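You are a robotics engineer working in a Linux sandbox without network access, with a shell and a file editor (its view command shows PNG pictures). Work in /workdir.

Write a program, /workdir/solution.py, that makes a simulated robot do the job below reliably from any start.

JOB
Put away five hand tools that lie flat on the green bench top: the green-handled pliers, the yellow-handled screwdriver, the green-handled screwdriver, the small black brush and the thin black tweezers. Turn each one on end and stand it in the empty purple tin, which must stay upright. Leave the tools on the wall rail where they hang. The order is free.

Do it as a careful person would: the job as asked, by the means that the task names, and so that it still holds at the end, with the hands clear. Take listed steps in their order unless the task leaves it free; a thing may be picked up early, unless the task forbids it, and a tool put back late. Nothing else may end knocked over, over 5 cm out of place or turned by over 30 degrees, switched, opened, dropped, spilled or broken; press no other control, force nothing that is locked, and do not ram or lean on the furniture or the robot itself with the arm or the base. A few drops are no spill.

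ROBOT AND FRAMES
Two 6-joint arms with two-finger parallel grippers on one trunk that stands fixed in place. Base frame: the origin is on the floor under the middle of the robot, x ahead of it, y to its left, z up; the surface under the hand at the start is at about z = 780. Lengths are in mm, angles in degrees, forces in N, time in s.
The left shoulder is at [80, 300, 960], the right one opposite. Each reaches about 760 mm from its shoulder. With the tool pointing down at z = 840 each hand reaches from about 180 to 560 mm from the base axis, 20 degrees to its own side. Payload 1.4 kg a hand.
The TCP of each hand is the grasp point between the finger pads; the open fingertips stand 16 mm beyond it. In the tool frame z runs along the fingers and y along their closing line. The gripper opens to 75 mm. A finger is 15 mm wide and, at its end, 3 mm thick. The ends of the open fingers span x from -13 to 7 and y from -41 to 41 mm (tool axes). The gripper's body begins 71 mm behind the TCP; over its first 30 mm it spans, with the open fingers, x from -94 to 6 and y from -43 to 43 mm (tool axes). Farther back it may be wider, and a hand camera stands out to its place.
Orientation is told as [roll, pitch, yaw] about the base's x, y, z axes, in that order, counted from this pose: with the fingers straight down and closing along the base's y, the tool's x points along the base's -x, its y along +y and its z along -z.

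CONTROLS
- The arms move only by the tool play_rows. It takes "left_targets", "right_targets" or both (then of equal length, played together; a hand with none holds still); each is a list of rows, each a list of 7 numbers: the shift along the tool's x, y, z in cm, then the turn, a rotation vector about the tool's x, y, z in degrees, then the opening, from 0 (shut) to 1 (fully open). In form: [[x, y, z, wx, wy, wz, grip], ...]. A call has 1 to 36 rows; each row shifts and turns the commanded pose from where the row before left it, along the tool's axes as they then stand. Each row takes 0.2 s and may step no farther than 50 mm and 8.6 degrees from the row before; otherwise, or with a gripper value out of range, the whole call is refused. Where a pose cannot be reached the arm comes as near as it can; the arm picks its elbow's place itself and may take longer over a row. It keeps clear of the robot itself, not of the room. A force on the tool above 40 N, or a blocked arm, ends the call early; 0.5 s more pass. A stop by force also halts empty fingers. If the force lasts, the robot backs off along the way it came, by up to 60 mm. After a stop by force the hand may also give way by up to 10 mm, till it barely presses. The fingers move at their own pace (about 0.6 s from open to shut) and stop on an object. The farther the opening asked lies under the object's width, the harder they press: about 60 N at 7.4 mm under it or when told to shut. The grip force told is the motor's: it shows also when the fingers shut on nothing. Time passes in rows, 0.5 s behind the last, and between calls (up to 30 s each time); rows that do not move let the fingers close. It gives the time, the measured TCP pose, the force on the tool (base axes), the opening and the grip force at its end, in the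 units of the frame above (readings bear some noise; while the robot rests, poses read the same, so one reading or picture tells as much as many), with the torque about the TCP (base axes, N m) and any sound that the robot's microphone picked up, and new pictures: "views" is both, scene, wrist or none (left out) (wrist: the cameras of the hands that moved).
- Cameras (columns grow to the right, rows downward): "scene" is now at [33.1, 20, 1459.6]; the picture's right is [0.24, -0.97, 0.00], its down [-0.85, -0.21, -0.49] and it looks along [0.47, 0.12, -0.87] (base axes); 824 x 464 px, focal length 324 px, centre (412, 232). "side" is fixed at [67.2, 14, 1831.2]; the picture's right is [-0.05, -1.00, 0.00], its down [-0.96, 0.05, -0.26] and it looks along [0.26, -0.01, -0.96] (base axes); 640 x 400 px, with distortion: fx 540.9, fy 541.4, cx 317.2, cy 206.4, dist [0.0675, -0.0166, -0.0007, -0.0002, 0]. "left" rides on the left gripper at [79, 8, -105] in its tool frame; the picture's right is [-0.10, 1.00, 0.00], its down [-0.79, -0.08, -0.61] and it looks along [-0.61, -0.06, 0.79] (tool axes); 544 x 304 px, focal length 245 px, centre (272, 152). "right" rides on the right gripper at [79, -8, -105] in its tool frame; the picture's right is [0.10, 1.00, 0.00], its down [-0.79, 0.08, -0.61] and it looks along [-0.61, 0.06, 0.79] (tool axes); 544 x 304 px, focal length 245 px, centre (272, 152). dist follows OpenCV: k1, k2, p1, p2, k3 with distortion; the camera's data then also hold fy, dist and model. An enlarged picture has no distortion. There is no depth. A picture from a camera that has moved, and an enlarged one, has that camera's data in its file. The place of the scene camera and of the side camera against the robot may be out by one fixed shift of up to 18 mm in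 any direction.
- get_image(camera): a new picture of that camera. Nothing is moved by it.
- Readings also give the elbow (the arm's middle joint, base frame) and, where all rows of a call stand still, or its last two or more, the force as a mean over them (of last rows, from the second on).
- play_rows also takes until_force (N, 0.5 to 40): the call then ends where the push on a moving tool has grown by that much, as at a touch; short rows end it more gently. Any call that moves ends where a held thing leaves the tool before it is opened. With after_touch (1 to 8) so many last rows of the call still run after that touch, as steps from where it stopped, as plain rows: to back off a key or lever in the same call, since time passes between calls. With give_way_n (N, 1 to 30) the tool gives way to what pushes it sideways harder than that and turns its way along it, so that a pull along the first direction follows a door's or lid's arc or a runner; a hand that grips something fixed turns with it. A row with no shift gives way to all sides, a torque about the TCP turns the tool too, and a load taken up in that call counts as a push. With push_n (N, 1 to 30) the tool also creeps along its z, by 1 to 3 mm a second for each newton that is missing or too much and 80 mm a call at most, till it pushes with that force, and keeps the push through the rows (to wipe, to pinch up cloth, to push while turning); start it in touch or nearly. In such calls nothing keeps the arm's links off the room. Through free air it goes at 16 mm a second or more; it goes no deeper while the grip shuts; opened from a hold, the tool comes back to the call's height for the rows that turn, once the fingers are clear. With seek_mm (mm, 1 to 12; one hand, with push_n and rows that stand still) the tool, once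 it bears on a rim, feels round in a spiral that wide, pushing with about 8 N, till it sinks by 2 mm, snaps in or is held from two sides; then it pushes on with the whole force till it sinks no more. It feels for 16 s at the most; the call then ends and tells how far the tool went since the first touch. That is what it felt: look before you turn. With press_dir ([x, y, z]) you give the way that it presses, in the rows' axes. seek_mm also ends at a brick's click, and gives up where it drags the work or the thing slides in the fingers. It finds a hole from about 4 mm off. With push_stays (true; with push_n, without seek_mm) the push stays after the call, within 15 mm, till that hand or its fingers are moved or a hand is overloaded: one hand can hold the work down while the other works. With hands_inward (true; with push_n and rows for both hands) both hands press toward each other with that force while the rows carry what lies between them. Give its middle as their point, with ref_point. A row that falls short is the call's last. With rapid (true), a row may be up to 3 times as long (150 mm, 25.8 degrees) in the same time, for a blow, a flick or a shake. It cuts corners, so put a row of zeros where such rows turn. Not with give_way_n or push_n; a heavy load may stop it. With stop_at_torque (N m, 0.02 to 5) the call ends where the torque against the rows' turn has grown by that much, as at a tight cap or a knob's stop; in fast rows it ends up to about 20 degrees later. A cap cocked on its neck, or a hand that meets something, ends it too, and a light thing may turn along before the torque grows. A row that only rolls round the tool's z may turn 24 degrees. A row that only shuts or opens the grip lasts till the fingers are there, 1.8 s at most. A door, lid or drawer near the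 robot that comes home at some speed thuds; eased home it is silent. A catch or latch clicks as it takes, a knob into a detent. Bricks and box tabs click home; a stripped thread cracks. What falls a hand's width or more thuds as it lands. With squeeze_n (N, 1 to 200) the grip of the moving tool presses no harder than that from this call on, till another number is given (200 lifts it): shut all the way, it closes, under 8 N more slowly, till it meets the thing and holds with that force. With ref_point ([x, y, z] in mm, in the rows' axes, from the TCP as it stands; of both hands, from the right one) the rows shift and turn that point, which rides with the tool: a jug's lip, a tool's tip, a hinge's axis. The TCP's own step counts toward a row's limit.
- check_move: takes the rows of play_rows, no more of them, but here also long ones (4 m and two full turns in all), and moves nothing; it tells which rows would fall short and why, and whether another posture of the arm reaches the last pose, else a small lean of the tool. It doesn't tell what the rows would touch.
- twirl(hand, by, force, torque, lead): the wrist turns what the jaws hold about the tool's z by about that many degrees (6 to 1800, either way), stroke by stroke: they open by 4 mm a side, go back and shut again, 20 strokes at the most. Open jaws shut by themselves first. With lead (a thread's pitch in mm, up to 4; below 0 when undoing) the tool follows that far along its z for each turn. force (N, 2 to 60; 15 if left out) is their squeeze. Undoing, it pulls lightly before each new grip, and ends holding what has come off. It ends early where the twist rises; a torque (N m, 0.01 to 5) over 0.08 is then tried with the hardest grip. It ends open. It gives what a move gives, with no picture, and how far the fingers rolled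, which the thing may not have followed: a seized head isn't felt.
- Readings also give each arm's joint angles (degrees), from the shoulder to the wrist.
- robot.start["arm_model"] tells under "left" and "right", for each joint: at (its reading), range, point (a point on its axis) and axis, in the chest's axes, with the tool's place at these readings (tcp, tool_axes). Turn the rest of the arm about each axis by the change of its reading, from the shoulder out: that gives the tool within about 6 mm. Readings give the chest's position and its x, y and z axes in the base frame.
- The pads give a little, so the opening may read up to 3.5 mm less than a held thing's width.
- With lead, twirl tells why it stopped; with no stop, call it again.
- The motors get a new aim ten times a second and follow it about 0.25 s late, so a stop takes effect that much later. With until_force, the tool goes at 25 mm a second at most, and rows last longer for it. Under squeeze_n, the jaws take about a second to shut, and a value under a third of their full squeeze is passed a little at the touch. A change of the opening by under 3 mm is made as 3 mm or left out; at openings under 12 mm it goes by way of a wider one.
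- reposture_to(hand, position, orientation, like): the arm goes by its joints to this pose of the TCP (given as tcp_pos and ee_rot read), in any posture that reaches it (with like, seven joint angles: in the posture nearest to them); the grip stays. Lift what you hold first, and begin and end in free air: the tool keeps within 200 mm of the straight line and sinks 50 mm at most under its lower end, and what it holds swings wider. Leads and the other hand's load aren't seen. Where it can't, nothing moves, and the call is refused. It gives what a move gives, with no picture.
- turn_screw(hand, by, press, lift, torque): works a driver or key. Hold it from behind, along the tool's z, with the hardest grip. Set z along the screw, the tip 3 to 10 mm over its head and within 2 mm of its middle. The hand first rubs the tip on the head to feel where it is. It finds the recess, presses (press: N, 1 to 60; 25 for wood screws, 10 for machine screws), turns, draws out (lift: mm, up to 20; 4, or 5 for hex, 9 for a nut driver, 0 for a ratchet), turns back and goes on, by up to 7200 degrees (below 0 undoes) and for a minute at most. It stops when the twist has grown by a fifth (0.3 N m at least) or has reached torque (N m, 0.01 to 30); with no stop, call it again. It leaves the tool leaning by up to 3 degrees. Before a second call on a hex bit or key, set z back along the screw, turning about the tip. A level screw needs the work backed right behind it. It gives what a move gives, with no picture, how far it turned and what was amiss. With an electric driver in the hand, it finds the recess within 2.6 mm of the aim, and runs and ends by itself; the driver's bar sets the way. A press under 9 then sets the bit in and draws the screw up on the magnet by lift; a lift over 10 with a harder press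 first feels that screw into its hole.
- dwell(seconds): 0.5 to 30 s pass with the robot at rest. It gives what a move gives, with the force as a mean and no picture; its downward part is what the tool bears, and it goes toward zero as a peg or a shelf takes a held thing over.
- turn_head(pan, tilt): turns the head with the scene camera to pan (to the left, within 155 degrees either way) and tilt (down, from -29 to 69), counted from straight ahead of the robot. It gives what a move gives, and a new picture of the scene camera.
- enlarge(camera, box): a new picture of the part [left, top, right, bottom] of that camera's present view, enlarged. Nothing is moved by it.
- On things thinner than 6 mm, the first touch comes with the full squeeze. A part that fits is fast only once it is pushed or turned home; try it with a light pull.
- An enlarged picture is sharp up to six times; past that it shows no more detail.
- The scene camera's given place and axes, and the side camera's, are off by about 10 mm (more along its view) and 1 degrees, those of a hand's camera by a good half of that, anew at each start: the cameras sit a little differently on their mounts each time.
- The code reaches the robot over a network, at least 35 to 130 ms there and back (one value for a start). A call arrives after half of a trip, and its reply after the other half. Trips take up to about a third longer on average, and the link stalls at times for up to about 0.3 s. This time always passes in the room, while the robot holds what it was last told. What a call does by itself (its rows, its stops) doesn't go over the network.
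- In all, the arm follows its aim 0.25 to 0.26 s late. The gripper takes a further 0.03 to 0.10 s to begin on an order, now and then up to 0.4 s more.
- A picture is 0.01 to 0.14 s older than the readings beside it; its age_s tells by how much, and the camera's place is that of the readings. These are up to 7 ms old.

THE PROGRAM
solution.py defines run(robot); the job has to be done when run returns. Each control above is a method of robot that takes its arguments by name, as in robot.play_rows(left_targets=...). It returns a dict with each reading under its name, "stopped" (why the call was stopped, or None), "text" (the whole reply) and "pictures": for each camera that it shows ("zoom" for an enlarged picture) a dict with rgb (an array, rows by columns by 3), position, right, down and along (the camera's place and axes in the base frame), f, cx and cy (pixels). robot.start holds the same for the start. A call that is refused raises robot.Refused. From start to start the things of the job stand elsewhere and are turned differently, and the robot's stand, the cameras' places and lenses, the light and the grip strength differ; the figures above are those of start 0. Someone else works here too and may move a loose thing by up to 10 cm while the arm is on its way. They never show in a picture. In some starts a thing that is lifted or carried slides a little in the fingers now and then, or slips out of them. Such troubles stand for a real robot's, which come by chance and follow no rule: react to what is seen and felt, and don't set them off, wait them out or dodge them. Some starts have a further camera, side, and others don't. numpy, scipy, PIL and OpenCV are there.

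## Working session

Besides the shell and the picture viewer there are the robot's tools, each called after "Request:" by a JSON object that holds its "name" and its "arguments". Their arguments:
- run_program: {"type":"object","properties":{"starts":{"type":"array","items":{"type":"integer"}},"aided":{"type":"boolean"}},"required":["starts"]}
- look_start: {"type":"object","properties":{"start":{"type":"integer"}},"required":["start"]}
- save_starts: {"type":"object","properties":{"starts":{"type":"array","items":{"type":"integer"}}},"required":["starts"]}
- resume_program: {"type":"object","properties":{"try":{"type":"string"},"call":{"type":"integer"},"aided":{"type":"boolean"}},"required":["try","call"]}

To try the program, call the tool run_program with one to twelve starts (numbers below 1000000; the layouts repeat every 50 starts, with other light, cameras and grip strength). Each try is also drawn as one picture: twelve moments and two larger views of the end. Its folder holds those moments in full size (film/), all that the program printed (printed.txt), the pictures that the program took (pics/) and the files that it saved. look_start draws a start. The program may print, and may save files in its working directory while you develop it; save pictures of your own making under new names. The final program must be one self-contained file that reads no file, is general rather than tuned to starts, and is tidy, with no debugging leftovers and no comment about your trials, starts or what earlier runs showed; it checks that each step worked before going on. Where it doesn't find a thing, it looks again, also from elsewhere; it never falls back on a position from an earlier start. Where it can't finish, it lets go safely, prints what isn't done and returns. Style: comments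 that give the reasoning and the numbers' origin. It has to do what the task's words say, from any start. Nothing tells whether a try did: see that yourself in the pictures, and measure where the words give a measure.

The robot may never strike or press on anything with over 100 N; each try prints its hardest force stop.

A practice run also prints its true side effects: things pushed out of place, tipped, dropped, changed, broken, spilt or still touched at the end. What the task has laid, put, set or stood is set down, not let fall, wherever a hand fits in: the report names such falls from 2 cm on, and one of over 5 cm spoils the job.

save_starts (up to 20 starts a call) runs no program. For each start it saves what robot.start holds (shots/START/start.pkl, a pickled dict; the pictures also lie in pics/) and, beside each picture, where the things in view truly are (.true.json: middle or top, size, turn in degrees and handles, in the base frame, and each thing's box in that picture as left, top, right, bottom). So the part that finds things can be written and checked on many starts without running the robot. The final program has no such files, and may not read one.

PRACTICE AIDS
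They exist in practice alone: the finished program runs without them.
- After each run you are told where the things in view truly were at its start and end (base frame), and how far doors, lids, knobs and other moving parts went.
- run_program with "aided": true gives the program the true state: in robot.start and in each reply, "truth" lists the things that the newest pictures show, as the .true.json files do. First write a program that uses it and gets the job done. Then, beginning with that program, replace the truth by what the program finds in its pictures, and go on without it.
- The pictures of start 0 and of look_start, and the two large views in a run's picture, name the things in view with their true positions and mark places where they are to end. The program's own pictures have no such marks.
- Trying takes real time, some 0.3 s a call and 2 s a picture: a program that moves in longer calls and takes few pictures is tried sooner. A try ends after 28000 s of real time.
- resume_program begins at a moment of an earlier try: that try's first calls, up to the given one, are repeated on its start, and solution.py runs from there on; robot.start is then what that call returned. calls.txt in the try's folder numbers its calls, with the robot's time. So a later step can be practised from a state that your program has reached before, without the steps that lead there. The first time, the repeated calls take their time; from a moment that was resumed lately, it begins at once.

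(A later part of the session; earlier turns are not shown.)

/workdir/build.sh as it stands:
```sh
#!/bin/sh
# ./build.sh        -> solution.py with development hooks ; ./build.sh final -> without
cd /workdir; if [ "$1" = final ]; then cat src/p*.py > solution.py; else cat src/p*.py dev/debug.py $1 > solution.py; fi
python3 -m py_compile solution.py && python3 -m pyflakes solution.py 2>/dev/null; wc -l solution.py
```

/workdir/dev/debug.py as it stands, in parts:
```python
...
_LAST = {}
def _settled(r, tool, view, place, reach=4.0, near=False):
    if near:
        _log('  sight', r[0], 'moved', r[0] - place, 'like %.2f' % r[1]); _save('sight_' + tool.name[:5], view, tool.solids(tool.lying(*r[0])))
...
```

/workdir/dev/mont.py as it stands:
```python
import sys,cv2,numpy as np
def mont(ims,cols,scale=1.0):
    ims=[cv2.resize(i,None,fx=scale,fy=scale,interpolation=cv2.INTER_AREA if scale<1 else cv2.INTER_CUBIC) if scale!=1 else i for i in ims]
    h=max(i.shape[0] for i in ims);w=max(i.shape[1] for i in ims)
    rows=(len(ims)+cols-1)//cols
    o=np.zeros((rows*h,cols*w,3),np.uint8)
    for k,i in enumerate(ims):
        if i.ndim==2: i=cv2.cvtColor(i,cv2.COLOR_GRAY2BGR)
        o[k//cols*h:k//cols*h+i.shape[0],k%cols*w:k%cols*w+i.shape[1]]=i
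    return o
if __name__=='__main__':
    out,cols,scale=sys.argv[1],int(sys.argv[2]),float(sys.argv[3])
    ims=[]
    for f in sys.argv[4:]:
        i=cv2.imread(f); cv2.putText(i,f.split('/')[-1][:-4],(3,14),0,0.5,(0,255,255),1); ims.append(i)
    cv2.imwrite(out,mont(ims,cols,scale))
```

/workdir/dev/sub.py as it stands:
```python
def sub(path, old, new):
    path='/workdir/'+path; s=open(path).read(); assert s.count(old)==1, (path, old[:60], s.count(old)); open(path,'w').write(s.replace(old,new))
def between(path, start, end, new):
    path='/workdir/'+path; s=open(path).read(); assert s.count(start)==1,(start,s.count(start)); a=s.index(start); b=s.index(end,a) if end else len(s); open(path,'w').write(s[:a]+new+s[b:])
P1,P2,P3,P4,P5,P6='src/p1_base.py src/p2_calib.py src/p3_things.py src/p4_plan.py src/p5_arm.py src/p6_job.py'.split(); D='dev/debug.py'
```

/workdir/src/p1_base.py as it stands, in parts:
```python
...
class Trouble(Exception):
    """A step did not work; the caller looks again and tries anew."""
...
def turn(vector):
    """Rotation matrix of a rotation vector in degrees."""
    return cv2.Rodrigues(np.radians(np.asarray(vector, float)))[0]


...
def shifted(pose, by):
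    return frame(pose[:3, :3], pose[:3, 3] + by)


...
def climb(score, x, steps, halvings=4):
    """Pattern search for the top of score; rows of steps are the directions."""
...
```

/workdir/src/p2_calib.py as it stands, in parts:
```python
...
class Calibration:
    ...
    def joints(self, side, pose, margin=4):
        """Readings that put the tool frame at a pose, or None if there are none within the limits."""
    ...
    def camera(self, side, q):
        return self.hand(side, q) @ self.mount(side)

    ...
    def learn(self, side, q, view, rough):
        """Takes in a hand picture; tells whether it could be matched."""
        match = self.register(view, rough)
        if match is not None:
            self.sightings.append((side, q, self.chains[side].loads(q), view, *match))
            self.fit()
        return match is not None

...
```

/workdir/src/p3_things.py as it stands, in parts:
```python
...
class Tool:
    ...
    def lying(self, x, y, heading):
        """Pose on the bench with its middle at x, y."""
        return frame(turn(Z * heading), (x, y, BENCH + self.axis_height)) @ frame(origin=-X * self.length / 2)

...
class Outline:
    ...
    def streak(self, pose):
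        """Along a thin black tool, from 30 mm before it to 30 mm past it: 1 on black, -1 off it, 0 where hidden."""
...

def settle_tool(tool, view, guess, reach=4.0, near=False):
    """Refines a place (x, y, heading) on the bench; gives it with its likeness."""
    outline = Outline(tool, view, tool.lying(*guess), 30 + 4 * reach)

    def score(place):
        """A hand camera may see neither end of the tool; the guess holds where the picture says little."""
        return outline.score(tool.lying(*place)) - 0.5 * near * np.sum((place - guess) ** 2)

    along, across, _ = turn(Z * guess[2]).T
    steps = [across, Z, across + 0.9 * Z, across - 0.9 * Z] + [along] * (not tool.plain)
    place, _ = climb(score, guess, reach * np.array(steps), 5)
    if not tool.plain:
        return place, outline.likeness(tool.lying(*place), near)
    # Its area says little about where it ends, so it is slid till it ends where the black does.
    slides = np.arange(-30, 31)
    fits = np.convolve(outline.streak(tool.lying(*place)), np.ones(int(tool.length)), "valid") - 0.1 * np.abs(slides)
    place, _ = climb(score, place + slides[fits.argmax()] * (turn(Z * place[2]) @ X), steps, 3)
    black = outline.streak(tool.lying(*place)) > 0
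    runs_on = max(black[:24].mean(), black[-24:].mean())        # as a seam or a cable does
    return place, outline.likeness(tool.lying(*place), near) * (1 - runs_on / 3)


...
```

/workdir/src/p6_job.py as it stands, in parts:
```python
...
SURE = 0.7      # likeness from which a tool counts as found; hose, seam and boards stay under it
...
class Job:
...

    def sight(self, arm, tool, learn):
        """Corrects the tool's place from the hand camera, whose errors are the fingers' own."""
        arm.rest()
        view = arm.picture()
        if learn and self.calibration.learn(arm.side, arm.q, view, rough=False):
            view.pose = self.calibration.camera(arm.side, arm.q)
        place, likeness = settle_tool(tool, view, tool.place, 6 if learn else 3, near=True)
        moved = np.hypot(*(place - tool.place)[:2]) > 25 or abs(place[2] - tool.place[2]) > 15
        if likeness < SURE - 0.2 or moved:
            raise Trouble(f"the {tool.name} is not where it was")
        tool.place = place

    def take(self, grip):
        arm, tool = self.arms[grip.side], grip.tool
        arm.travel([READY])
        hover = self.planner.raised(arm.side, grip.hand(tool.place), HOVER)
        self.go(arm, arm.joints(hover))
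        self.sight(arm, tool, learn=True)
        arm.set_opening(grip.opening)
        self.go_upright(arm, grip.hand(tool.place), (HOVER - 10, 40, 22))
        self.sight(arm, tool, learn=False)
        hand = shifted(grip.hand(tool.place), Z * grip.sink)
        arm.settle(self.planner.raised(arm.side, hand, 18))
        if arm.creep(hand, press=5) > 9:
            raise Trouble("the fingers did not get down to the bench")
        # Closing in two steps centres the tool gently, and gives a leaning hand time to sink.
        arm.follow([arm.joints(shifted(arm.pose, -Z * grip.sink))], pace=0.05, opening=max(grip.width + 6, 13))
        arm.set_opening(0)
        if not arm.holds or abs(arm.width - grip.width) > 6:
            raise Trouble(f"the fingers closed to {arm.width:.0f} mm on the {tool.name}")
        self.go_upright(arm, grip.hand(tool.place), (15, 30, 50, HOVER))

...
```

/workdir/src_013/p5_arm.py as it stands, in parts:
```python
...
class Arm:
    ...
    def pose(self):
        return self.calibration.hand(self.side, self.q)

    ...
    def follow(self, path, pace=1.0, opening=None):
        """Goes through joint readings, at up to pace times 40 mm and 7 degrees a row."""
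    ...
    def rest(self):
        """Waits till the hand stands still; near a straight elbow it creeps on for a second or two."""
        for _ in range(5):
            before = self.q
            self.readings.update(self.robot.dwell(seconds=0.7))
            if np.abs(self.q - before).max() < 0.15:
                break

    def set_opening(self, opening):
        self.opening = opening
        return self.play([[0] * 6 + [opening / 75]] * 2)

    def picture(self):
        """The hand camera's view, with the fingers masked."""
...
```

Request:
{"name": "run_program", "arguments": {"starts": [17,19,50,51,52,53]}}

```text
start 17: the program ran to its end; ended at 433 s after 250 calls; force stops 0; side effects: none; picture: runs/015_start17/film.png
truly, at the start (base frame, mm): flat pliers middle [442.0, -287.0, 785.0], turned -180.0 degrees; tool tin middle [546.0, 3.0, 837.0], turned -90.0 degrees; anti-static brush middle [393.0, 79.0, 786.0], turned -114.0 degrees; cross-head screwdriver middle [400.0, -124.0, 789.0], turned -180.0 degrees; cross-head screwdriver middle [380.0, -304.0, 789.0], turned -180.0 degrees; tweezers middle [552.0, 229.0, 784.0], turned 158.0 degrees; flat pliers moving half middle [413.0, -298.0, 785.0], turned to 0.0 degrees (shut 0.0, open 25.0); supply board middle [380.0, 250.0, 789.0], turned -100.0 degrees; splicer battery middle [530.0, 300.0, 826.0], turned -90.0 degrees; cooling fan module middle [430.0, 425.0, 794.0], turned -150.0 degrees; cooling fan rotor middle [440.0, 430.0, 796.0], turned to -0.0 degrees (shut 0.0, open 360.0); hot air hose middle [522.0, -410.0, 795.0]; tweezers sprung leg middle [550.0, 223.0, 784.0], turned to -0.0 degrees (shut 0.0, open 4.0); foam swab middle [464.0, 148.0, 784.0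], turned -80.0 degrees; label tape middle [580.0, -370.0, 789.0], turned 180.0 degrees; hot air wand middle [635.0, -252.0, 834.0], turned 20.0 degrees
truly, at the end (base frame, mm): flat pliers middle [563.0, 8.0, 853.0], turned 133.0 degrees; tool tin middle [546.0, 3.0, 837.0], turned -90.0 degrees; anti-static brush middle [554.0, 4.0, 854.0], turned 146.0 degrees; cross-head screwdriver middle [538.0, -3.0, 864.0], turned 142.0 degrees; cross-head screwdriver middle [536.0, 14.0, 857.0], turned 80.0 degrees; tweezers middle [550.0, -3.0, 838.0], turned -166.0 degrees; spare driver chuck middle [311.0, -595.0, 808.0], turned to -0.0 degrees (shut 0.0, open 360.0); red test probe middle [300.0, 554.0, 785.0], turned -90.0 degrees; black test probe middle [330.0, 554.0, 785.0], turned -90.0 degrees; spare driver trigger middle [385.0, -646.0, 808.0], slid to -0.0 (shut 0.0, open 6.0); spare cordless driver middle [398.0, -656.0, 808.0], turned 177.0 degrees; microscope power key middle [600.0, 541.0, 1009.0], slid to -0.0 (shut 0.0, open 3.0); spare driver direction slider middle [445.0, -571.0, 808.0], slid to 0.0 (shut 0.0, open 14.0); cooling fan rotor middle [440.0, 430.0, 796.0], turned to -0.0 degrees (shut 0.0, open 360.0); cooling fan module middle [430.0, 425.0, 794.0], turned -150.0 degrees; red test lead middle [292.0, 769.0, 790.0]
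truly, parts that move: flat pliers moving half turns from 0 (shut) to 25 (open) degrees: 0 at the start, 0 to 1.2 on the way, 1.1 at the end; cooling fan rotor turns from 0 (shut) to 360 (open) degrees: -0 at the start, -0 to -0 on the way, -0 at the end; tweezers sprung leg turns from 0 (shut) to 4 (open) degrees: -0 at the start, -0 to 4.2 on the way, -0 at the end; spare driver direction slider slides from 0 (shut) to 14 (open) mm: 0 at the start, 0 to 0 on the way, 0 at the end; microscope power key slides from 0 (shut) to 3 (open) mm: -0 at the start, -0 to -0 on the way, -0 at the end; spare driver chuck turns from 0 (shut) to 360 (open) degrees: -0 at the start, -0 to -0 on the way, -0 at the end; spare driver trigger slides from 0 (shut) to 6 (open) mm: -0 at the start, -0 to -0 on the way, -0 at the end; hot air station power switch turns from -7 (shut) to 7 (open) degrees: -7 at the start, -7 to -7 on the way, -7 at the end
pliR ok tweL lay tweR ok bruL ok greR ok yelR ok | t 433 calls 250 cpu 47

start 19: the program ran to its end; ended at 478 s after 289 calls; force stops 0; side effects: none; picture: runs/015_start19/film.png
truly, at the start (base frame, mm): flat pliers middle [392.0, -187.0, 785.0], turned -180.0 degrees; tool tin middle [503.0, 98.0, 837.0], turned -100.0 degrees; anti-static brush middle [259.0, 102.0, 786.0], turned -46.0 degrees; cross-head screwdriver middle [350.0, -24.0, 789.0], turned -180.0 degrees; cross-head screwdriver middle [330.0, -204.0, 789.0], turned -180.0 degrees; tweezers middle [545.0, 329.0, 784.0], turned 14.0 degrees; hot air hose middle [472.0, -310.0, 795.0]; foam swab middle [414.0, 248.0, 784.0], turned -80.0 degrees; supply board middle [330.0, 350.0, 789.0], turned -100.0 degrees; splicer battery middle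 [480.0, 400.0, 826.0], turned -90.0 degrees; flat pliers moving half middle [363.0, -198.0, 785.0], turned to 0.0 degrees (shut 0.0, open 25.0); label tape middle [530.0, -270.0, 789.0], turned 180.0 degrees; tweezers sprung leg middle [543.0, 335.0, 784.0], turned to -0.0 degrees (shut 0.0, open 4.0); spare driver direction slider middle [395.0, -471.0, 808.0], slid to 0.0 (shut 0.0, open 14.0); suspect fuse middle [271.0, 185.0, 785.0], turned -70.0 degrees; stepper motor middle [543.0, 188.0, 794.0], turned -160.0 degrees
truly, at the end (base frame, mm): flat pliers middle [522.0, 110.0, 855.0], turned 147.0 degrees; tool tin middle [503.0, 98.0, 837.0], turned -100.0 degrees; anti-static brush middle [504.0, 103.0, 853.0], turned -127.0 degrees; cross-head screwdriver middle [507.0, 88.0, 860.0], turned 173.0 degrees; cross-head screwdriver middle [489.0, 105.0, 857.0], turned 109.0 degrees; tweezers middle [518.0, 102.0, 842.0], turned 162.0 degrees; microscope power key middle [550.0, 641.0, 1009.0], slid to -0.0 (shut 0.0, open 3.0); spare driver trigger middle [335.0, -546.0, 808.0], slid to -0.0 (shut 0.0, open 6.0); spare driver chuck middle [261.0, -495.0, 808.0], turned to -0.0 degrees (shut 0.0, open 360.0); spare cordless driver middle [348.0, -556.0, 808.0], turned 177.0 degrees; rubber foot middle [250.0, -685.0, 789.0], turned -80.0 degrees; spare driver direction slider middle [395.0, -471.0, 808.0], slid to 0.0 (shut 0.0, open 14.0); rubber foot middle [255.0, -711.0, 789.0], turned -80.0 degrees; black test probe middle [280.0, 654.0, 785.0], turned -90.0 degrees; cooling fan rotor middle [390.0, 530.0, 796.0], turned to -0.0 degrees (shut 0.0, open 360.0); red test probe middle [250.0, 654.0, 785.0], turned -90.0 degrees
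truly, parts that move: flat pliers moving half turns from 0 (shut) to 25 (open) degrees: 0 at the start, 0 to 0.4 on the way, 0.3 at the end; tweezers sprung leg turns from 0 (shut) to 4 (open) degrees: -0 at the start, -0 to 4.3 on the way, -0 at the end; spare driver direction slider slides from 0 (shut) to 14 (open) mm: 0 at the start, 0 to 0 on the way, 0 at the end; hot air station heat dial turns from 0 (shut) to 120 (open) degrees: 0 at the start, 0 to 0 on the way, 0 at the end; spare driver chuck turns from 0 (shut) to 360 (open) degrees: -0 at the start, -0 to -0 on the way, -0 at the end; hot air station air dial turns from 0 (shut) to 90 (open) degrees: 0 at the start, 0 to 0 on the way, 0 at the end; spare driver trigger slides from 0 (shut) to 6 (open) mm: -0 at the start, -0 to -0 on the way, -0 at the end; cooling fan rotor turns from 0 (shut) to 360 (open) degrees: -0 at the start, -0 to -0 on the way, -0 at the end
Looking again: the brush is not where it was.
pliR ok tweL lay tweL ok bruL T:the brush is not where it was bruR lay bruR ok greR ok yelR ok | t 478 calls 289 cpu 55

start 50: the program ran to its end; ended at 472 s after 269 calls; force stops 1, the hardest at 40 N; side effects: none; picture: runs/015_start50/film.png
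truly, at the start (base frame, mm): flat pliers middle [392.0, -237.0, 785.0], turned -180.0 degrees; tool tin middle [441.0, -70.0, 837.0], turned -137.0 degrees; anti-static brush middle [295.0, -48.0, 786.0], turned 94.0 degrees; cross-head screwdriver middle [350.0, -74.0, 789.0], turned -180.0 degrees; cross-head screwdriver middle [330.0, -254.0, 789.0], turned -180.0 degrees; tweezers middle [537.0, 221.0, 784.0], turned -45.0 degrees; splicer battery middle [480.0, 350.0, 826.0], turned -90.0 degrees; supply board middle [330.0, 300.0, 789.0], turned -100.0 degrees; flat pliers moving half middle [363.0, -248.0, 785.0], turned to 0.0 degrees (shut 0.0, open 25.0); hot air hose middle [472.0, -360.0, 795.0]; foam swab middle [414.0, 198.0, 784.0], turned -80.0 degrees; label tape middle [530.0, -320.0, 789.0], turned 180.0 degrees; tweezers sprung leg middle [541.0, 225.0, 784.0], turned to -0.0 degrees (shut 0.0, open 4.0); hot air wand middle [585.0, -202.0, 834.0], turned 20.0 degrees; cooling fan module middle [380.0, 475.0, 794.0], turned -150.0 degrees; cooling fan rotor middle [390.0, 480.0, 796.0], turned to -0.0 degrees (shut 0.0, open 360.0)
truly, at the end (base frame, mm): flat pliers middle [459.0, -63.0, 854.0], turned 140.0 degrees; tool tin middle [440.0, -68.0, 837.0], turned -141.0 degrees; anti-static brush middle [430.0, -57.0, 851.0], turned 54.0 degrees; cross-head screwdriver middle [440.0, -71.0, 858.0], turned 159.0 degrees; cross-head screwdriver middle [418.0, -62.0, 859.0], turned 165.0 degrees; tweezers middle [450.0, -64.0, 837.0], turned 116.0 degrees; microscope power key middle [550.0, 591.0, 1009.0], slid to -0.0 (shut 0.0, open 3.0); spare driver chuck middle [261.0, -545.0, 808.0], turned to -0.0 degrees (shut 0.0, open 360.0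); spare driver trigger middle [335.0, -596.0, 808.0], slid to -0.0 (shut 0.0, open 6.0); spare cordless driver middle [348.0, -606.0, 808.0], turned 177.0 degrees; black test probe middle [280.0, 604.0, 785.0], turned -90.0 degrees; chassis board screw middle [379.0, 694.0, 822.0], slid to 0.0 (shut 0.0, open 5.0); red test probe middle [250.0, 604.0, 785.0], turned -90.0 degrees; spare driver direction slider middle [395.0, -521.0, 808.0], slid to 0.0 (shut 0.0, open 14.0); cooling fan rotor middle [390.0, 480.0, 796.0], turned to -0.0 degrees (shut 0.0, open 360.0); cooling fan module middle [380.0, 475.0, 794.0], turned -150.0 degrees
truly, parts that move: flat pliers moving half turns from 0 (shut) to 25 (open) degrees: 0 at the start, 0 to 0 on the way, -0 at the end; tweezers sprung leg turns from 0 (shut) to 4 (open) degrees: -0 at the start, -0 to 4.2 on the way, -0 at the end; cooling fan rotor turns from 0 (shut) to 360 (open) degrees: -0 at the start, -0 to -0 on the way, -0 at the end; microscope power key slides from 0 (shut) to 3 (open) mm: -0 at the start, -0 to -0 on the way, -0 at the end; hot air station heat dial turns from 0 (shut) to 120 (open) degrees: 0 at the start, 0 to 0 on the way, 0 at the end; hot air station air dial turns from 0 (shut) to 90 (open) degrees: 0 at the start, 0 to 0 on the way, 0 at the end; spare driver chuck turns from 0 (shut) to 360 (open) degrees: -0 at the start, -0 to -0 on the way, -0 at the end; chassis board screw slides from 0 (shut) to 5 (open) mm: 0 at the start, 0 to 0 on the way, 0 at the end
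pliR lay pliR ok tweL lay tweL ok bruR ok greR ok yelR ok | t 471 calls 269 cpu 50

start 51: the program ran to its end; ended at 428 s after 249 calls; force stops 0; side effects: none; picture: runs/015_start51/film.png
truly, at the start (base frame, mm): flat pliers middle [442.0, -187.0, 785.0], turned -180.0 degrees; tool tin middle [531.0, 97.0, 837.0], turned 165.0 degrees; anti-static brush middle [305.0, 60.0, 786.0], turned 29.0 degrees; cross-head screwdriver middle [400.0, -24.0, 789.0], turned -180.0 degrees; cross-head screwdriver middle [380.0, -204.0, 789.0], turned -180.0 degrees; tweezers middle [587.0, 277.0, 784.0], turned -117.0 degrees; supply board middle [380.0, 350.0, 789.0], turned -100.0 degrees; foam swab middle [464.0, 248.0, 784.0], turned -80.0 degrees; flat pliers moving half middle [413.0, -198.0, 785.0], turned to 0.0 degrees (shut 0.0, open 25.0); hot air hose middle [522.0, -310.0, 795.0]; suspect fuse middle [321.0, 185.0, 785.0], turned -70.0 degrees; splicer battery middle [530.0, 400.0, 826.0], turned -90.0 degrees; spare driver direction slider middle [445.0, -471.0, 808.0], slid to 0.0 (shut 0.0, open 14.0); label tape middle [580.0, -270.0, 789.0], turned 180.0 degrees; tweezers sprung leg middle [591.0, 275.0, 784.0], turned to -0.0 degrees (shut 0.0, open 4.0); spare driver chuck middle [311.0, -495.0, 808.0], turned to -0.0 degrees (shut 0.0, open 360.0)
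truly, at the end (base frame, mm): flat pliers middle [547.0, 107.0, 854.0], turned 152.0 degrees; tool tin middle [531.0, 97.0, 837.0], turned 165.0 degrees; anti-static brush middle [519.0, 108.0, 851.0], turned 57.0 degrees; cross-head screwdriver middle [532.0, 98.0, 857.0], turned -155.0 degrees; cross-head screwdriver middle [510.0, 100.0, 859.0], turned 128.0 degrees; tweezers middle [541.0, 104.0, 838.0], turned 130.0 degrees; spare driver chuck middle [311.0, -495.0, 808.0], turned to -0.0 degrees (shut 0.0, open 360.0); spare driver trigger middle [385.0, -546.0, 808.0], slid to -0.0 (shut 0.0, open 6.0); spare cordless driver middle [398.0, -556.0, 808.0], turned 177.0 degrees; rubber foot middle [300.0, -685.0, 789.0], turned -80.0 degrees; red test probe middle [300.0, 654.0, 785.0], turned -90.0 degrees; black test probe middle [330.0, 654.0, 785.0], turned -90.0 degrees; rubber foot middle [305.0, -711.0, 789.0], turned -80.0 degrees; spare driver direction slider middle [445.0, -471.0, 808.0], slid to 0.0 (shut 0.0, open 14.0); rubber foot middle [309.0, -736.0, 789.0], turned -80.0 degrees; clear parts tub middle [352.0, -744.0, 810.0], turned -80.0 degrees
truly, parts that move: flat pliers moving half turns from 0 (shut) to 25 (open) degrees: 0 at the start, 0 to 0.4 on the way, 0.4 at the end; spare driver direction slider slides from 0 (shut) to 14 (open) mm: 0 at the start, 0 to 0 on the way, 0 at the end; tweezers sprung leg turns from 0 (shut) to 4 (open) degrees: -0 at the start, -0 to 4.2 on the way, 0.4 at the end; spare driver chuck turns from 0 (shut) to 360 (open) degrees: -0 at the start, -0 to -0 on the way, -0 at the end; spare driver trigger slides from 0 (shut) to 6 (open) mm: -0 at the start, -0 to -0 on the way, -0 at the end; hot air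 station power switch turns from -7 (shut) to 7 (open) degrees: -7 at the start, -7 to -7 on the way, -7 at the end; hot air station heat dial turns from 0 (shut) to 120 (open) degrees: 0 at the start, 0 to 0 on the way, 0 at the end; cooling fan rotor turns from 0 (shut) to 360 (open) degrees: -0 at the start, -0 to -0 on the way, -0 at the end
pliR ok tweL lay tweL ok bruR ok greR ok yelR ok | t 428 calls 249 cpu 47

start 52: the program ran to its end; ended at 529 s after 297 calls; force stops 0; side effects: none; picture: runs/015_start52/film.png
truly, at the start (base frame, mm): flat pliers middle [442.0, -237.0, 785.0], turned -180.0 degrees; tool tin middle [474.0, 51.0, 837.0], turned 7.0 degrees; anti-static brush middle [347.0, -82.0, 786.0], turned -90.0 degrees; cross-head screwdriver middle [400.0, -74.0, 789.0], turned -180.0 degrees; cross-head screwdriver middle [380.0, -254.0, 789.0], turned -180.0 degrees; tweezers middle [653.0, 278.0, 784.0], turned 164.0 degrees; supply board middle [380.0, 300.0, 789.0], turned -100.0 degrees; flat pliers moving half middle [413.0, -248.0, 785.0], turned to 0.0 degrees (shut 0.0, open 25.0); splicer battery middle [530.0, 350.0, 826.0], turned -90.0 degrees; hot air hose middle [522.0, -360.0, 795.0]; foam swab middle [464.0, 198.0, 784.0], turned -80.0 degrees; cooling fan module middle [430.0, 475.0, 794.0], turned -150.0 degrees; cooling fan rotor middle [440.0, 480.0, 796.0], turned to -0.0 degrees (shut 0.0, open 360.0); label tape middle [580.0, -320.0, 789.0], turned 180.0 degrees; suspect fuse middle [321.0, 135.0, 785.0], turned -70.0 degrees; spare driver direction slider middle [445.0, -521.0, 808.0], slid to 0.0 (shut 0.0, open 14.0)
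truly, at the end (base frame, mm): flat pliers middle [494.0, 62.0, 855.0], turned 151.0 degrees; tool tin middle [475.0, 51.0, 837.0], turned 7.0 degrees; anti-static brush middle [483.0, 51.0, 853.0], turned -148.0 degrees; cross-head screwdriver middle [471.0, 47.0, 859.0], turned 145.0 degrees; cross-head screwdriver middle [461.0, 61.0, 857.0], turned 123.0 degrees; tweezers middle [489.0, 46.0, 842.0], turned 31.0 degrees; spare driver chuck middle [311.0, -545.0, 808.0], turned to -0.0 degrees (shut 0.0, open 360.0); spare driver trigger middle [385.0, -596.0, 808.0], slid to -0.0 (shut 0.0, open 6.0); spare cordless driver middle [398.0, -606.0, 808.0], turned 177.0 degrees; red test probe middle [300.0, 604.0, 785.0], turned -90.0 degrees; black test probe middle [330.0, 604.0, 785.0], turned -90.0 degrees; microscope power key middle [600.0, 591.0, 1009.0], slid to -0.0 (shut 0.0, open 3.0); spare driver direction slider middle [445.0, -521.0, 808.0], slid to 0.0 (shut 0.0, open 14.0); cooling fan rotor middle [440.0, 480.0, 796.0], turned to -0.0 degrees (shut 0.0, open 360.0); rubber foot middle [300.0, -735.0, 789.0], turned -80.0 degrees; cooling fan module middle [430.0, 475.0, 794.0], turned -150.0 degrees
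truly, parts that move: flat pliers moving half turns from 0 (shut) to 25 (open) degrees: 0 at the start, 0 to 0 on the way, 0 at the end; cooling fan rotor turns from 0 (shut) to 360 (open) degrees: -0 at the start, -0 to -0 on the way, -0 at the end; spare driver direction slider slides from 0 (shut) to 14 (open) mm: 0 at the start, 0 to 0 on the way, 0 at the end; spare driver trigger slides from 0 (shut) to 6 (open) mm: -0 at the start, -0 to -0 on the way, -0 at the end; microscope power key slides from 0 (shut) to 3 (open) mm: -0 at the start, -0 to -0 on the way, -0 at the end; spare driver chuck turns from 0 (shut) to 360 (open) degrees: -0 at the start, -0 to -0 on the way, -0 at the end; tweezers sprung leg turns from 0 (shut) to 4 (open) degrees: -0 at the start, -0 to 4.3 on the way, 1.6 at the end; hot air station power switch turns from -7 (shut) to 7 (open) degrees: -7 at the start, -7 to -7 on the way, -7 at the end
Looking again: the tweezers is not where it was.
Looking again: the yellow-handled screwdriver does not get down to the bench.
pliR ok tweL lay tweR T:the tweezers is not where it was tweR ok bruR ok greR ok yelL lay T:the yellow-handled screwdriver does not get down to the benc lay yelR ok | t 528 calls 297 cpu 55

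start 53: the program ran to its end; ended at 523 s after 302 calls; force stops 0; side effects: none; picture: runs/015_start53/film.png
truly, at the start (base frame, mm): flat pliers middle [492.0, -187.0, 785.0], turned -180.0 degrees; tool tin middle [501.0, 123.0, 837.0], turned -7.0 degrees; anti-static brush middle [357.0, 1.0, 786.0], turned -112.0 degrees; cross-head screwdriver middle [450.0, -24.0, 789.0], turned -180.0 degrees; cross-head screwdriver middle [430.0, -204.0, 789.0], turned -180.0 degrees; tweezers middle [659.0, 268.0, 784.0], turned -39.0 degrees; supply board middle [430.0, 350.0, 789.0], turned -100.0 degrees; suspect fuse middle [371.0, 185.0, 785.0], turned -70.0 degrees; flat pliers moving half middle [463.0, -198.0, 785.0], turned to 0.0 degrees (shut 0.0, open 25.0); foam swab middle [514.0, 248.0, 784.0], turned -80.0 degrees; hot air hose middle [572.0, -310.0, 795.0]; spare driver chuck middle [361.0, -495.0, 808.0], turned to -0.0 degrees (shut 0.0, open 360.0); spare driver direction slider middle [495.0, -471.0, 808.0], slid to 0.0 (shut 0.0, open 14.0); splicer battery middle [580.0, 400.0, 826.0], turned -90.0 degrees; label tape middle [630.0, -270.0, 789.0], turned 180.0 degrees; cooling fan module middle [480.0, 525.0, 794.0], turned -150.0 degrees
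truly, at the end (base frame, mm): flat pliers middle [516.0, 135.0, 853.0], turned 159.0 degrees; tool tin middle [501.0, 123.0, 837.0], turned -6.0 degrees; anti-static brush middle [500.0, 122.0, 853.0], turned -102.0 degrees; cross-head screwdriver middle [512.0, 111.0, 857.0], turned 130.0 degrees; cross-head screwdriver middle [487.0, 129.0, 857.0], turned 163.0 degrees; tweezers middle [506.0, 126.0, 842.0], turned 49.0 degrees; spare driver chuck middle [361.0, -495.0, 808.0], turned to -0.0 degrees (shut 0.0, open 360.0); spare driver trigger middle [435.0, -546.0, 808.0], slid to -0.0 (shut 0.0, open 6.0); red test probe middle [350.0, 654.0, 785.0], turned -90.0 degrees; rubber foot middle [350.0, -685.0, 789.0], turned -80.0 degrees; black test probe middle [380.0, 654.0, 785.0], turned -90.0 degrees; spare cordless driver middle [448.0, -556.0, 808.0], turned 177.0 degrees; rubber foot middle [355.0, -711.0, 789.0], turned -80.0 degrees; rubber foot middle [359.0, -736.0, 789.0], turned -80.0 degrees; cooling fan rotor middle [490.0, 530.0, 796.0], turned to -0.0 degrees (shut 0.0, open 360.0); cooling fan module middle [480.0, 525.0, 794.0], turned -150.0 degrees
truly, parts that move: flat pliers moving half turns from 0 (shut) to 25 (open) degrees: 0 at the start, 0 to 0 on the way, -0 at the end; spare driver chuck turns from 0 (shut) to 360 (open) degrees: -0 at the start, -0 to -0 on the way, -0 at the end; spare driver direction slider slides from 0 (shut) to 14 (open) mm: 0 at the start, 0 to 0 on the way, 0 at the end; spare driver trigger slides from 0 (shut) to 6 (open) mm: -0 at the start, -0 to -0 on the way, -0 at the end; hot air station power switch turns from -7 (shut) to 7 (open) degrees: -7 at the start, -7 to -7 on the way, -7 at the end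; cooling fan rotor turns from 0 (shut) to 360 (open) degrees: -0 at the start, -0 to -0 on the way, -0 at the end; tweezers sprung leg turns from 0 (shut) to 4 (open) degrees: -0 at the start, -0 to 4.3 on the way, -0 at the end; hot air station heat dial turns from 0 (shut) to 120 (open) degrees: 0 at the start, 0 to 0 on the way, 0 at the end
Looking again: the brush is not where it was.
pliR ok tweL lay tweR ok bruL T:the brush is not where it was bruL lay bruR ok greR ok yelR lay yelR ok | t 523 calls 302 cpu 56
```

```bash
cd /workdir; for s in 19 50 52 53; do echo "=== $s"; grep -B7 -A6 "TROUBLE\|STOP" runs/015_start$s/log.txt | grep -v "search\|tin \[" | cut -c1-210; done
```

```text
=== 19
  248 c140  stood
  253 c143 PUT brush [257.8  99.1 314.8]
  253 c143  take ('brush', 'left', 118, -1, 0, 0)
  261 c147   sight [259.1  99.4 313.1] moved [ 1.3  0.3 -1.7] like 0.91
  265 c151   sight [257.2 103.7 313.1] moved [-2.   4.3  0. ] like 0.00
  265 c151   TROUBLE in take the brush is not where it was
  273 c155 PUT brush [268.4  38.9 315.5]
  273 c155   fetch 1.9 ('brush', 'right', 80, 1, -10, 0) (270, 0, 270)
  273 c155  take ('brush', 'right', 80, 1, -10, 0)
=== 50
  355 c197 PUT green-handled screwdriver [ 313.9 -257.9  269.1]
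  355 c197  take ('green-ha', 'right', 24, 1, 10, 20)
  365 c201   sight [ 313.2 -255.3  269.3] moved [-0.7  2.6  0.1] like 0.99
  369 c205   sight [ 312.8 -256.   268.8] moved [-0.4 -0.7 -0.5] like 0.99
  374 c209    creep5 x1 z 802 short 2.0 [-2.4 -3.1] [-1.6, 3.7, 11.5] w 34.6
  375 c210   STOP stopped in row 2 (right hand): the force on the tool passed its limit at 40 N (the readings are from after the stop); the commanded pose is now the measured one
  375 c210   TEXT stops so far: 1, the hardest at 40 N | stopped in row 2 (right hand): the force on the tool passed its limit at 40 N (the readings are from after the stop); the commanded pose is now the measu
  376 c211   TEXT stops so far: 1, the hardest at 40 N
  378 c212   lifted, width 15.8
  385 c216   tally [589.7 255.7]
  385 c216   examined: foot moved [6.1 5.8 0.7] turn [-0.2  1.7  1.7] foot [ 349.4 -151.9  830.9] q [ 15.9 -19.3 143.9  -7.9  58.6 -18.5]
=== 52
  202 c100 PUT tweezers [ 300.3 -239.    89.5]
  202 c100  take ('tweezers', 'right', 13, 1, 20, 0)
  213 c104   no match right
  213 c104   sight [ 301.  -239.    89.7] moved [ 0.7 -0.   0.2] like 0.91
  217 c108   sight [ 302.1 -269.    92.4] moved [  1.  -30.    2.7] like 0.66
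  217 c108   TROUBLE in take the tweezers is not where it was
  226 c112 PUT tweezers [ 300.3 -239.    89.5]
  226 c112  take ('tweezers', 'right', 107, -1, 10, -10)
  236 c116   sight [ 302.3 -238.    89.3] moved [ 2.   1.  -0.2] like 0.94
  241 c120   sight [ 303.2 -239.    89.2] moved [ 0.9 -1.  -0.2] like 0.97
--
  419 c233  take ('yellow-h', 'left', 78, -1, 0, 10)
  431 c237   sight [386.8 -70.1 270.8] moved [ 0.4 -1.9 -1.1] like 0.97
  436 c241   sight [385.7 -68.4 270.9] moved [-1.1  1.7  0.2] like 0.95
  441 c245    creep5 x1 z 799 short -0.7 [-1.7  2.7] [4.0, -5.9, 4.0] w 34.2
  446 c248   lifted, width 16.5
  446 c248  lay (360, -60, 300)
  453 c253    creep0 x3 z 818 short 7.0 [  6.1 -10.2] [-3.3, 4.5, -3.4] w 16.5
  453 c253   TROUBLE in lay_down the yellow-handled screwdriver does not get down to the bench
  455 c254  lay (330, -60, 270)
  460 c257    creep0 x1 z 818 short -1.3 [-0.6  0.4] [0.2, 0.8, 0.9] w 16.5
  461 c258    creep0 x1 z 801 short -0.3 [ 0.3 -1. ] [-0.3, -0.9, 1.3] w 16.5
  471 c263 PUT yellow-handled screwdriver [330.5 -66.5 270.4]
=== 53
  251 c134  stood
  256 c137 PUT brush [350.8  10.8 250.6]
  256 c137  take ('brush', 'left', 118, -1, 20, 0)
  266 c141   no match left
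  266 c141   sight [355.   20.4 250.2] moved [ 4.2  9.7 -0.4] like 0.00
  266 c141   TROUBLE in take the brush is not where it was
  274 c145 PUT brush [354.8  96.7 250.7]
  274 c145   fetch 1.8 ('brush', 'left', 80, -1, -10, 0) (360, -90, 270)
  274 c145  take ('brush', 'left', 80, -1, -10, 0)
```

```bash
cd /workdir; R=runs/015_start52; python3 dev/mont.py v/a.png 2 1.4 $(ls $R/d*_sight_tweez.jpg | sed -n 3,6p) $(ls runs/014_start15/d*_sight_tweez.jpg | sed -n 3,4p)
```

```text
(no output)
```

View /workdir/v/a.png

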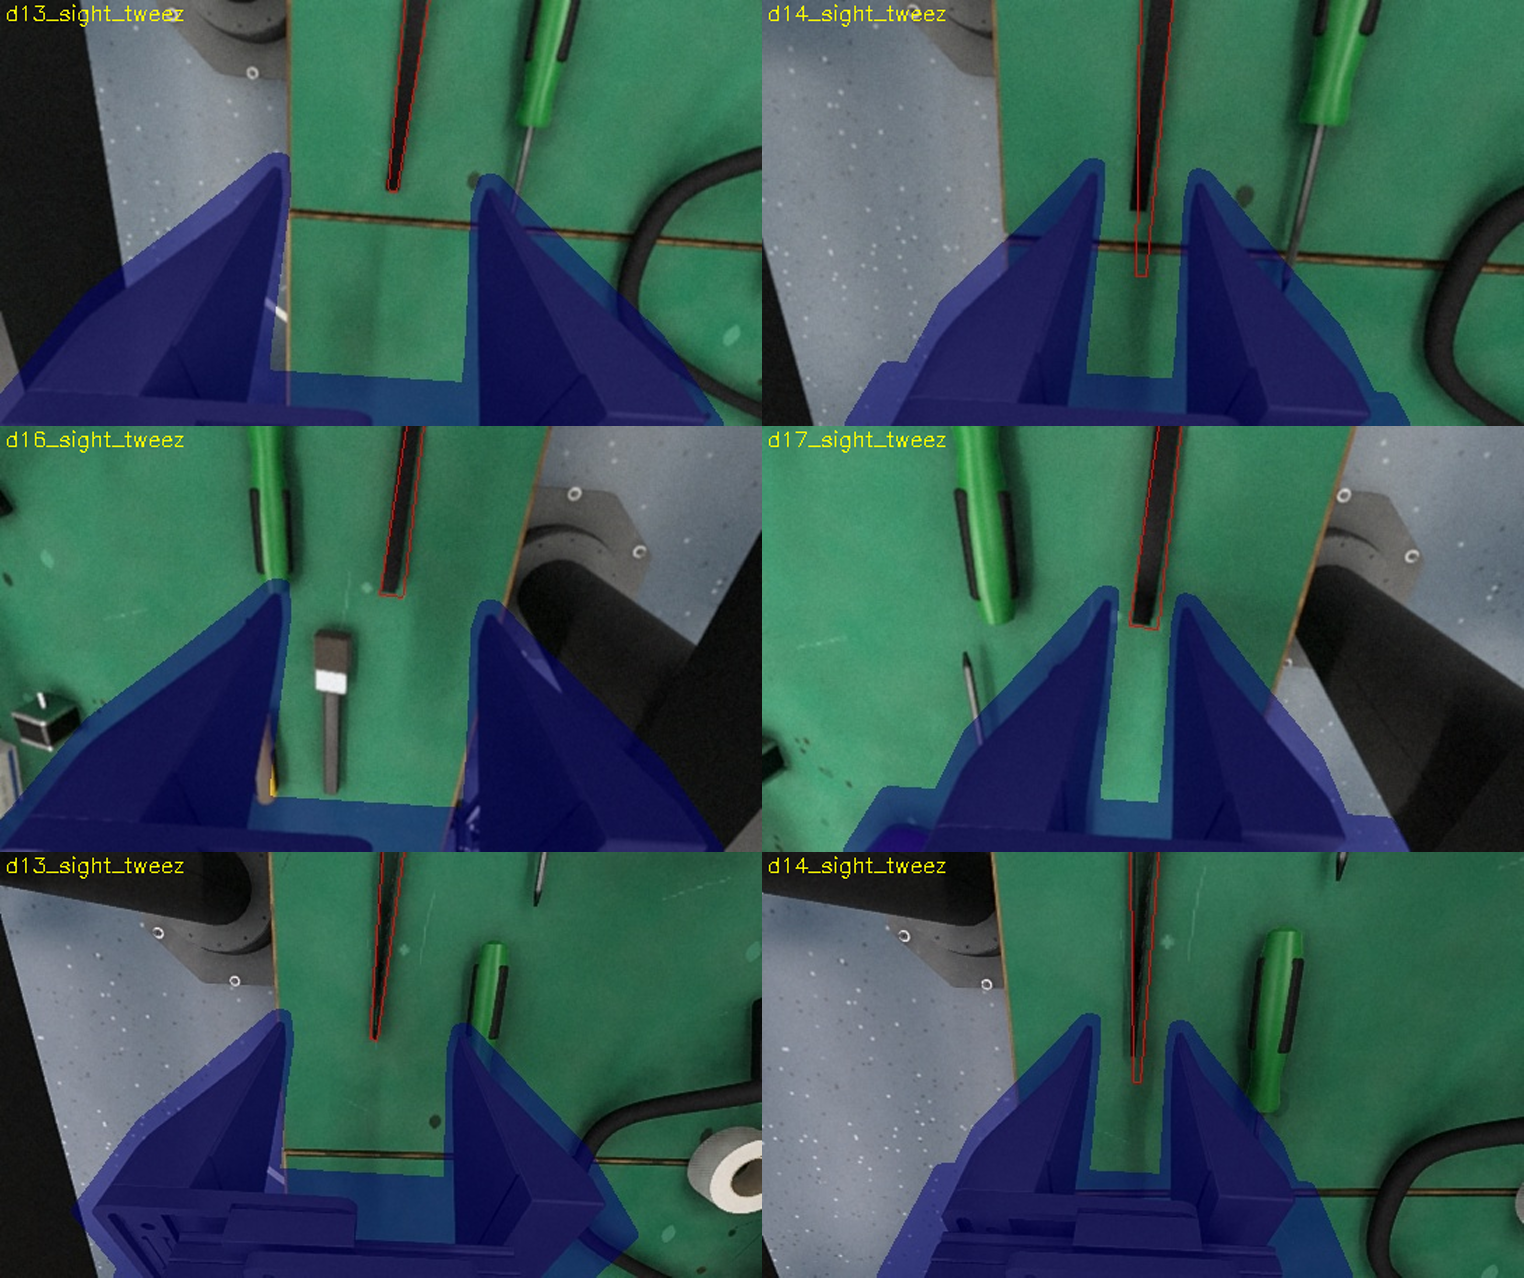

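```bash
cd /workdir/dev; python3 - <<'E'
from sub import *
sub(P3, '''def settle_tool(tool, view, guess, reach=4.0, near=False):
    """Refines a place (x, y, heading) on the bench; gives it with its likeness."""''',
'''def settle_tool(tool, view, guess, reach=4.0, near=False, slide=30):
    """Refines a place (x, y, heading) on the bench; gives it with its likeness."""''')
sub(P3, '''    place, _ = climb(score, place + slides[fits.argmax()] * (turn(Z * place[2]) @ X), steps, 3)
    black = outline.streak(tool.lying(*place)) > 0
    runs_on = max(black[:24].mean(), black[-24:].mean())        # as a seam or a cable does
''', '''    fits[np.abs(slides) > slide] = -np.inf
    place, _ = climb(score, place + slides[fits.argmax()] * (turn(Z * place[2]) @ X), steps, 3)
    black = outline.streak(tool.lying(*place)) > 0
    runs_on = 0 if near else max(black[:24].mean(), black[-24:].mean())     # as a seam or a cable does
''')
between(P6, "    def sight(self, arm, tool, learn):", "    def take(self", '''    def sight(self, arm, tool, low):
        """Corrects the tool's place from the hand camera, whose errors are the fingers' own.

        A low hand sees too little bench to calibrate by, and its shadow would lengthen the tweezers."""
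        arm.rest()
        view = arm.picture()
        if not low and self.calibration.learn(arm.side, arm.q, view, rough=False):
            view.pose = self.calibration.camera(arm.side, arm.q)
        place, likeness = settle_tool(tool, view, tool.place, reach=3 if low else 6, near=True, slide=2 if low else 30)
        moved = np.hypot(*(place - tool.place)[:2]) > 25 or abs(place[2] - tool.place[2]) > 15
        if likeness < SURE - 0.2 or moved:
            raise Trouble(f"the {tool.name} is not where it was")
        tool.place = place

''')
sub(P6, "self.sight(arm, tool, learn=True)", "self.sight(arm, tool, low=False)")
sub(P6, "self.sight(arm, tool, learn=False)", "self.sight(arm, tool, low=True)")
sub(P6, '''        arm.follow([arm.joints(shifted(arm.pose, -Z * grip.sink))], pace=0.05, opening=max(grip.width + 6, 13))
''', '''        sunk = shifted(arm.pose, -Z * grip.sink)
        arm.set_opening(max(grip.width + 6, 13))
        if arm.pose[2, 3] > sunk[2, 3] + 1:
            arm.follow([arm.joints(sunk)], pace=0.05)
''')
sub(D, "def _settled(r, tool, view, place, reach=4.0, near=False):", "def _settled(r, tool, view, place, reach=4.0, near=False, slide=30):")
E
cd ..; ./build.sh
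```

```text
1581 solution.py
```

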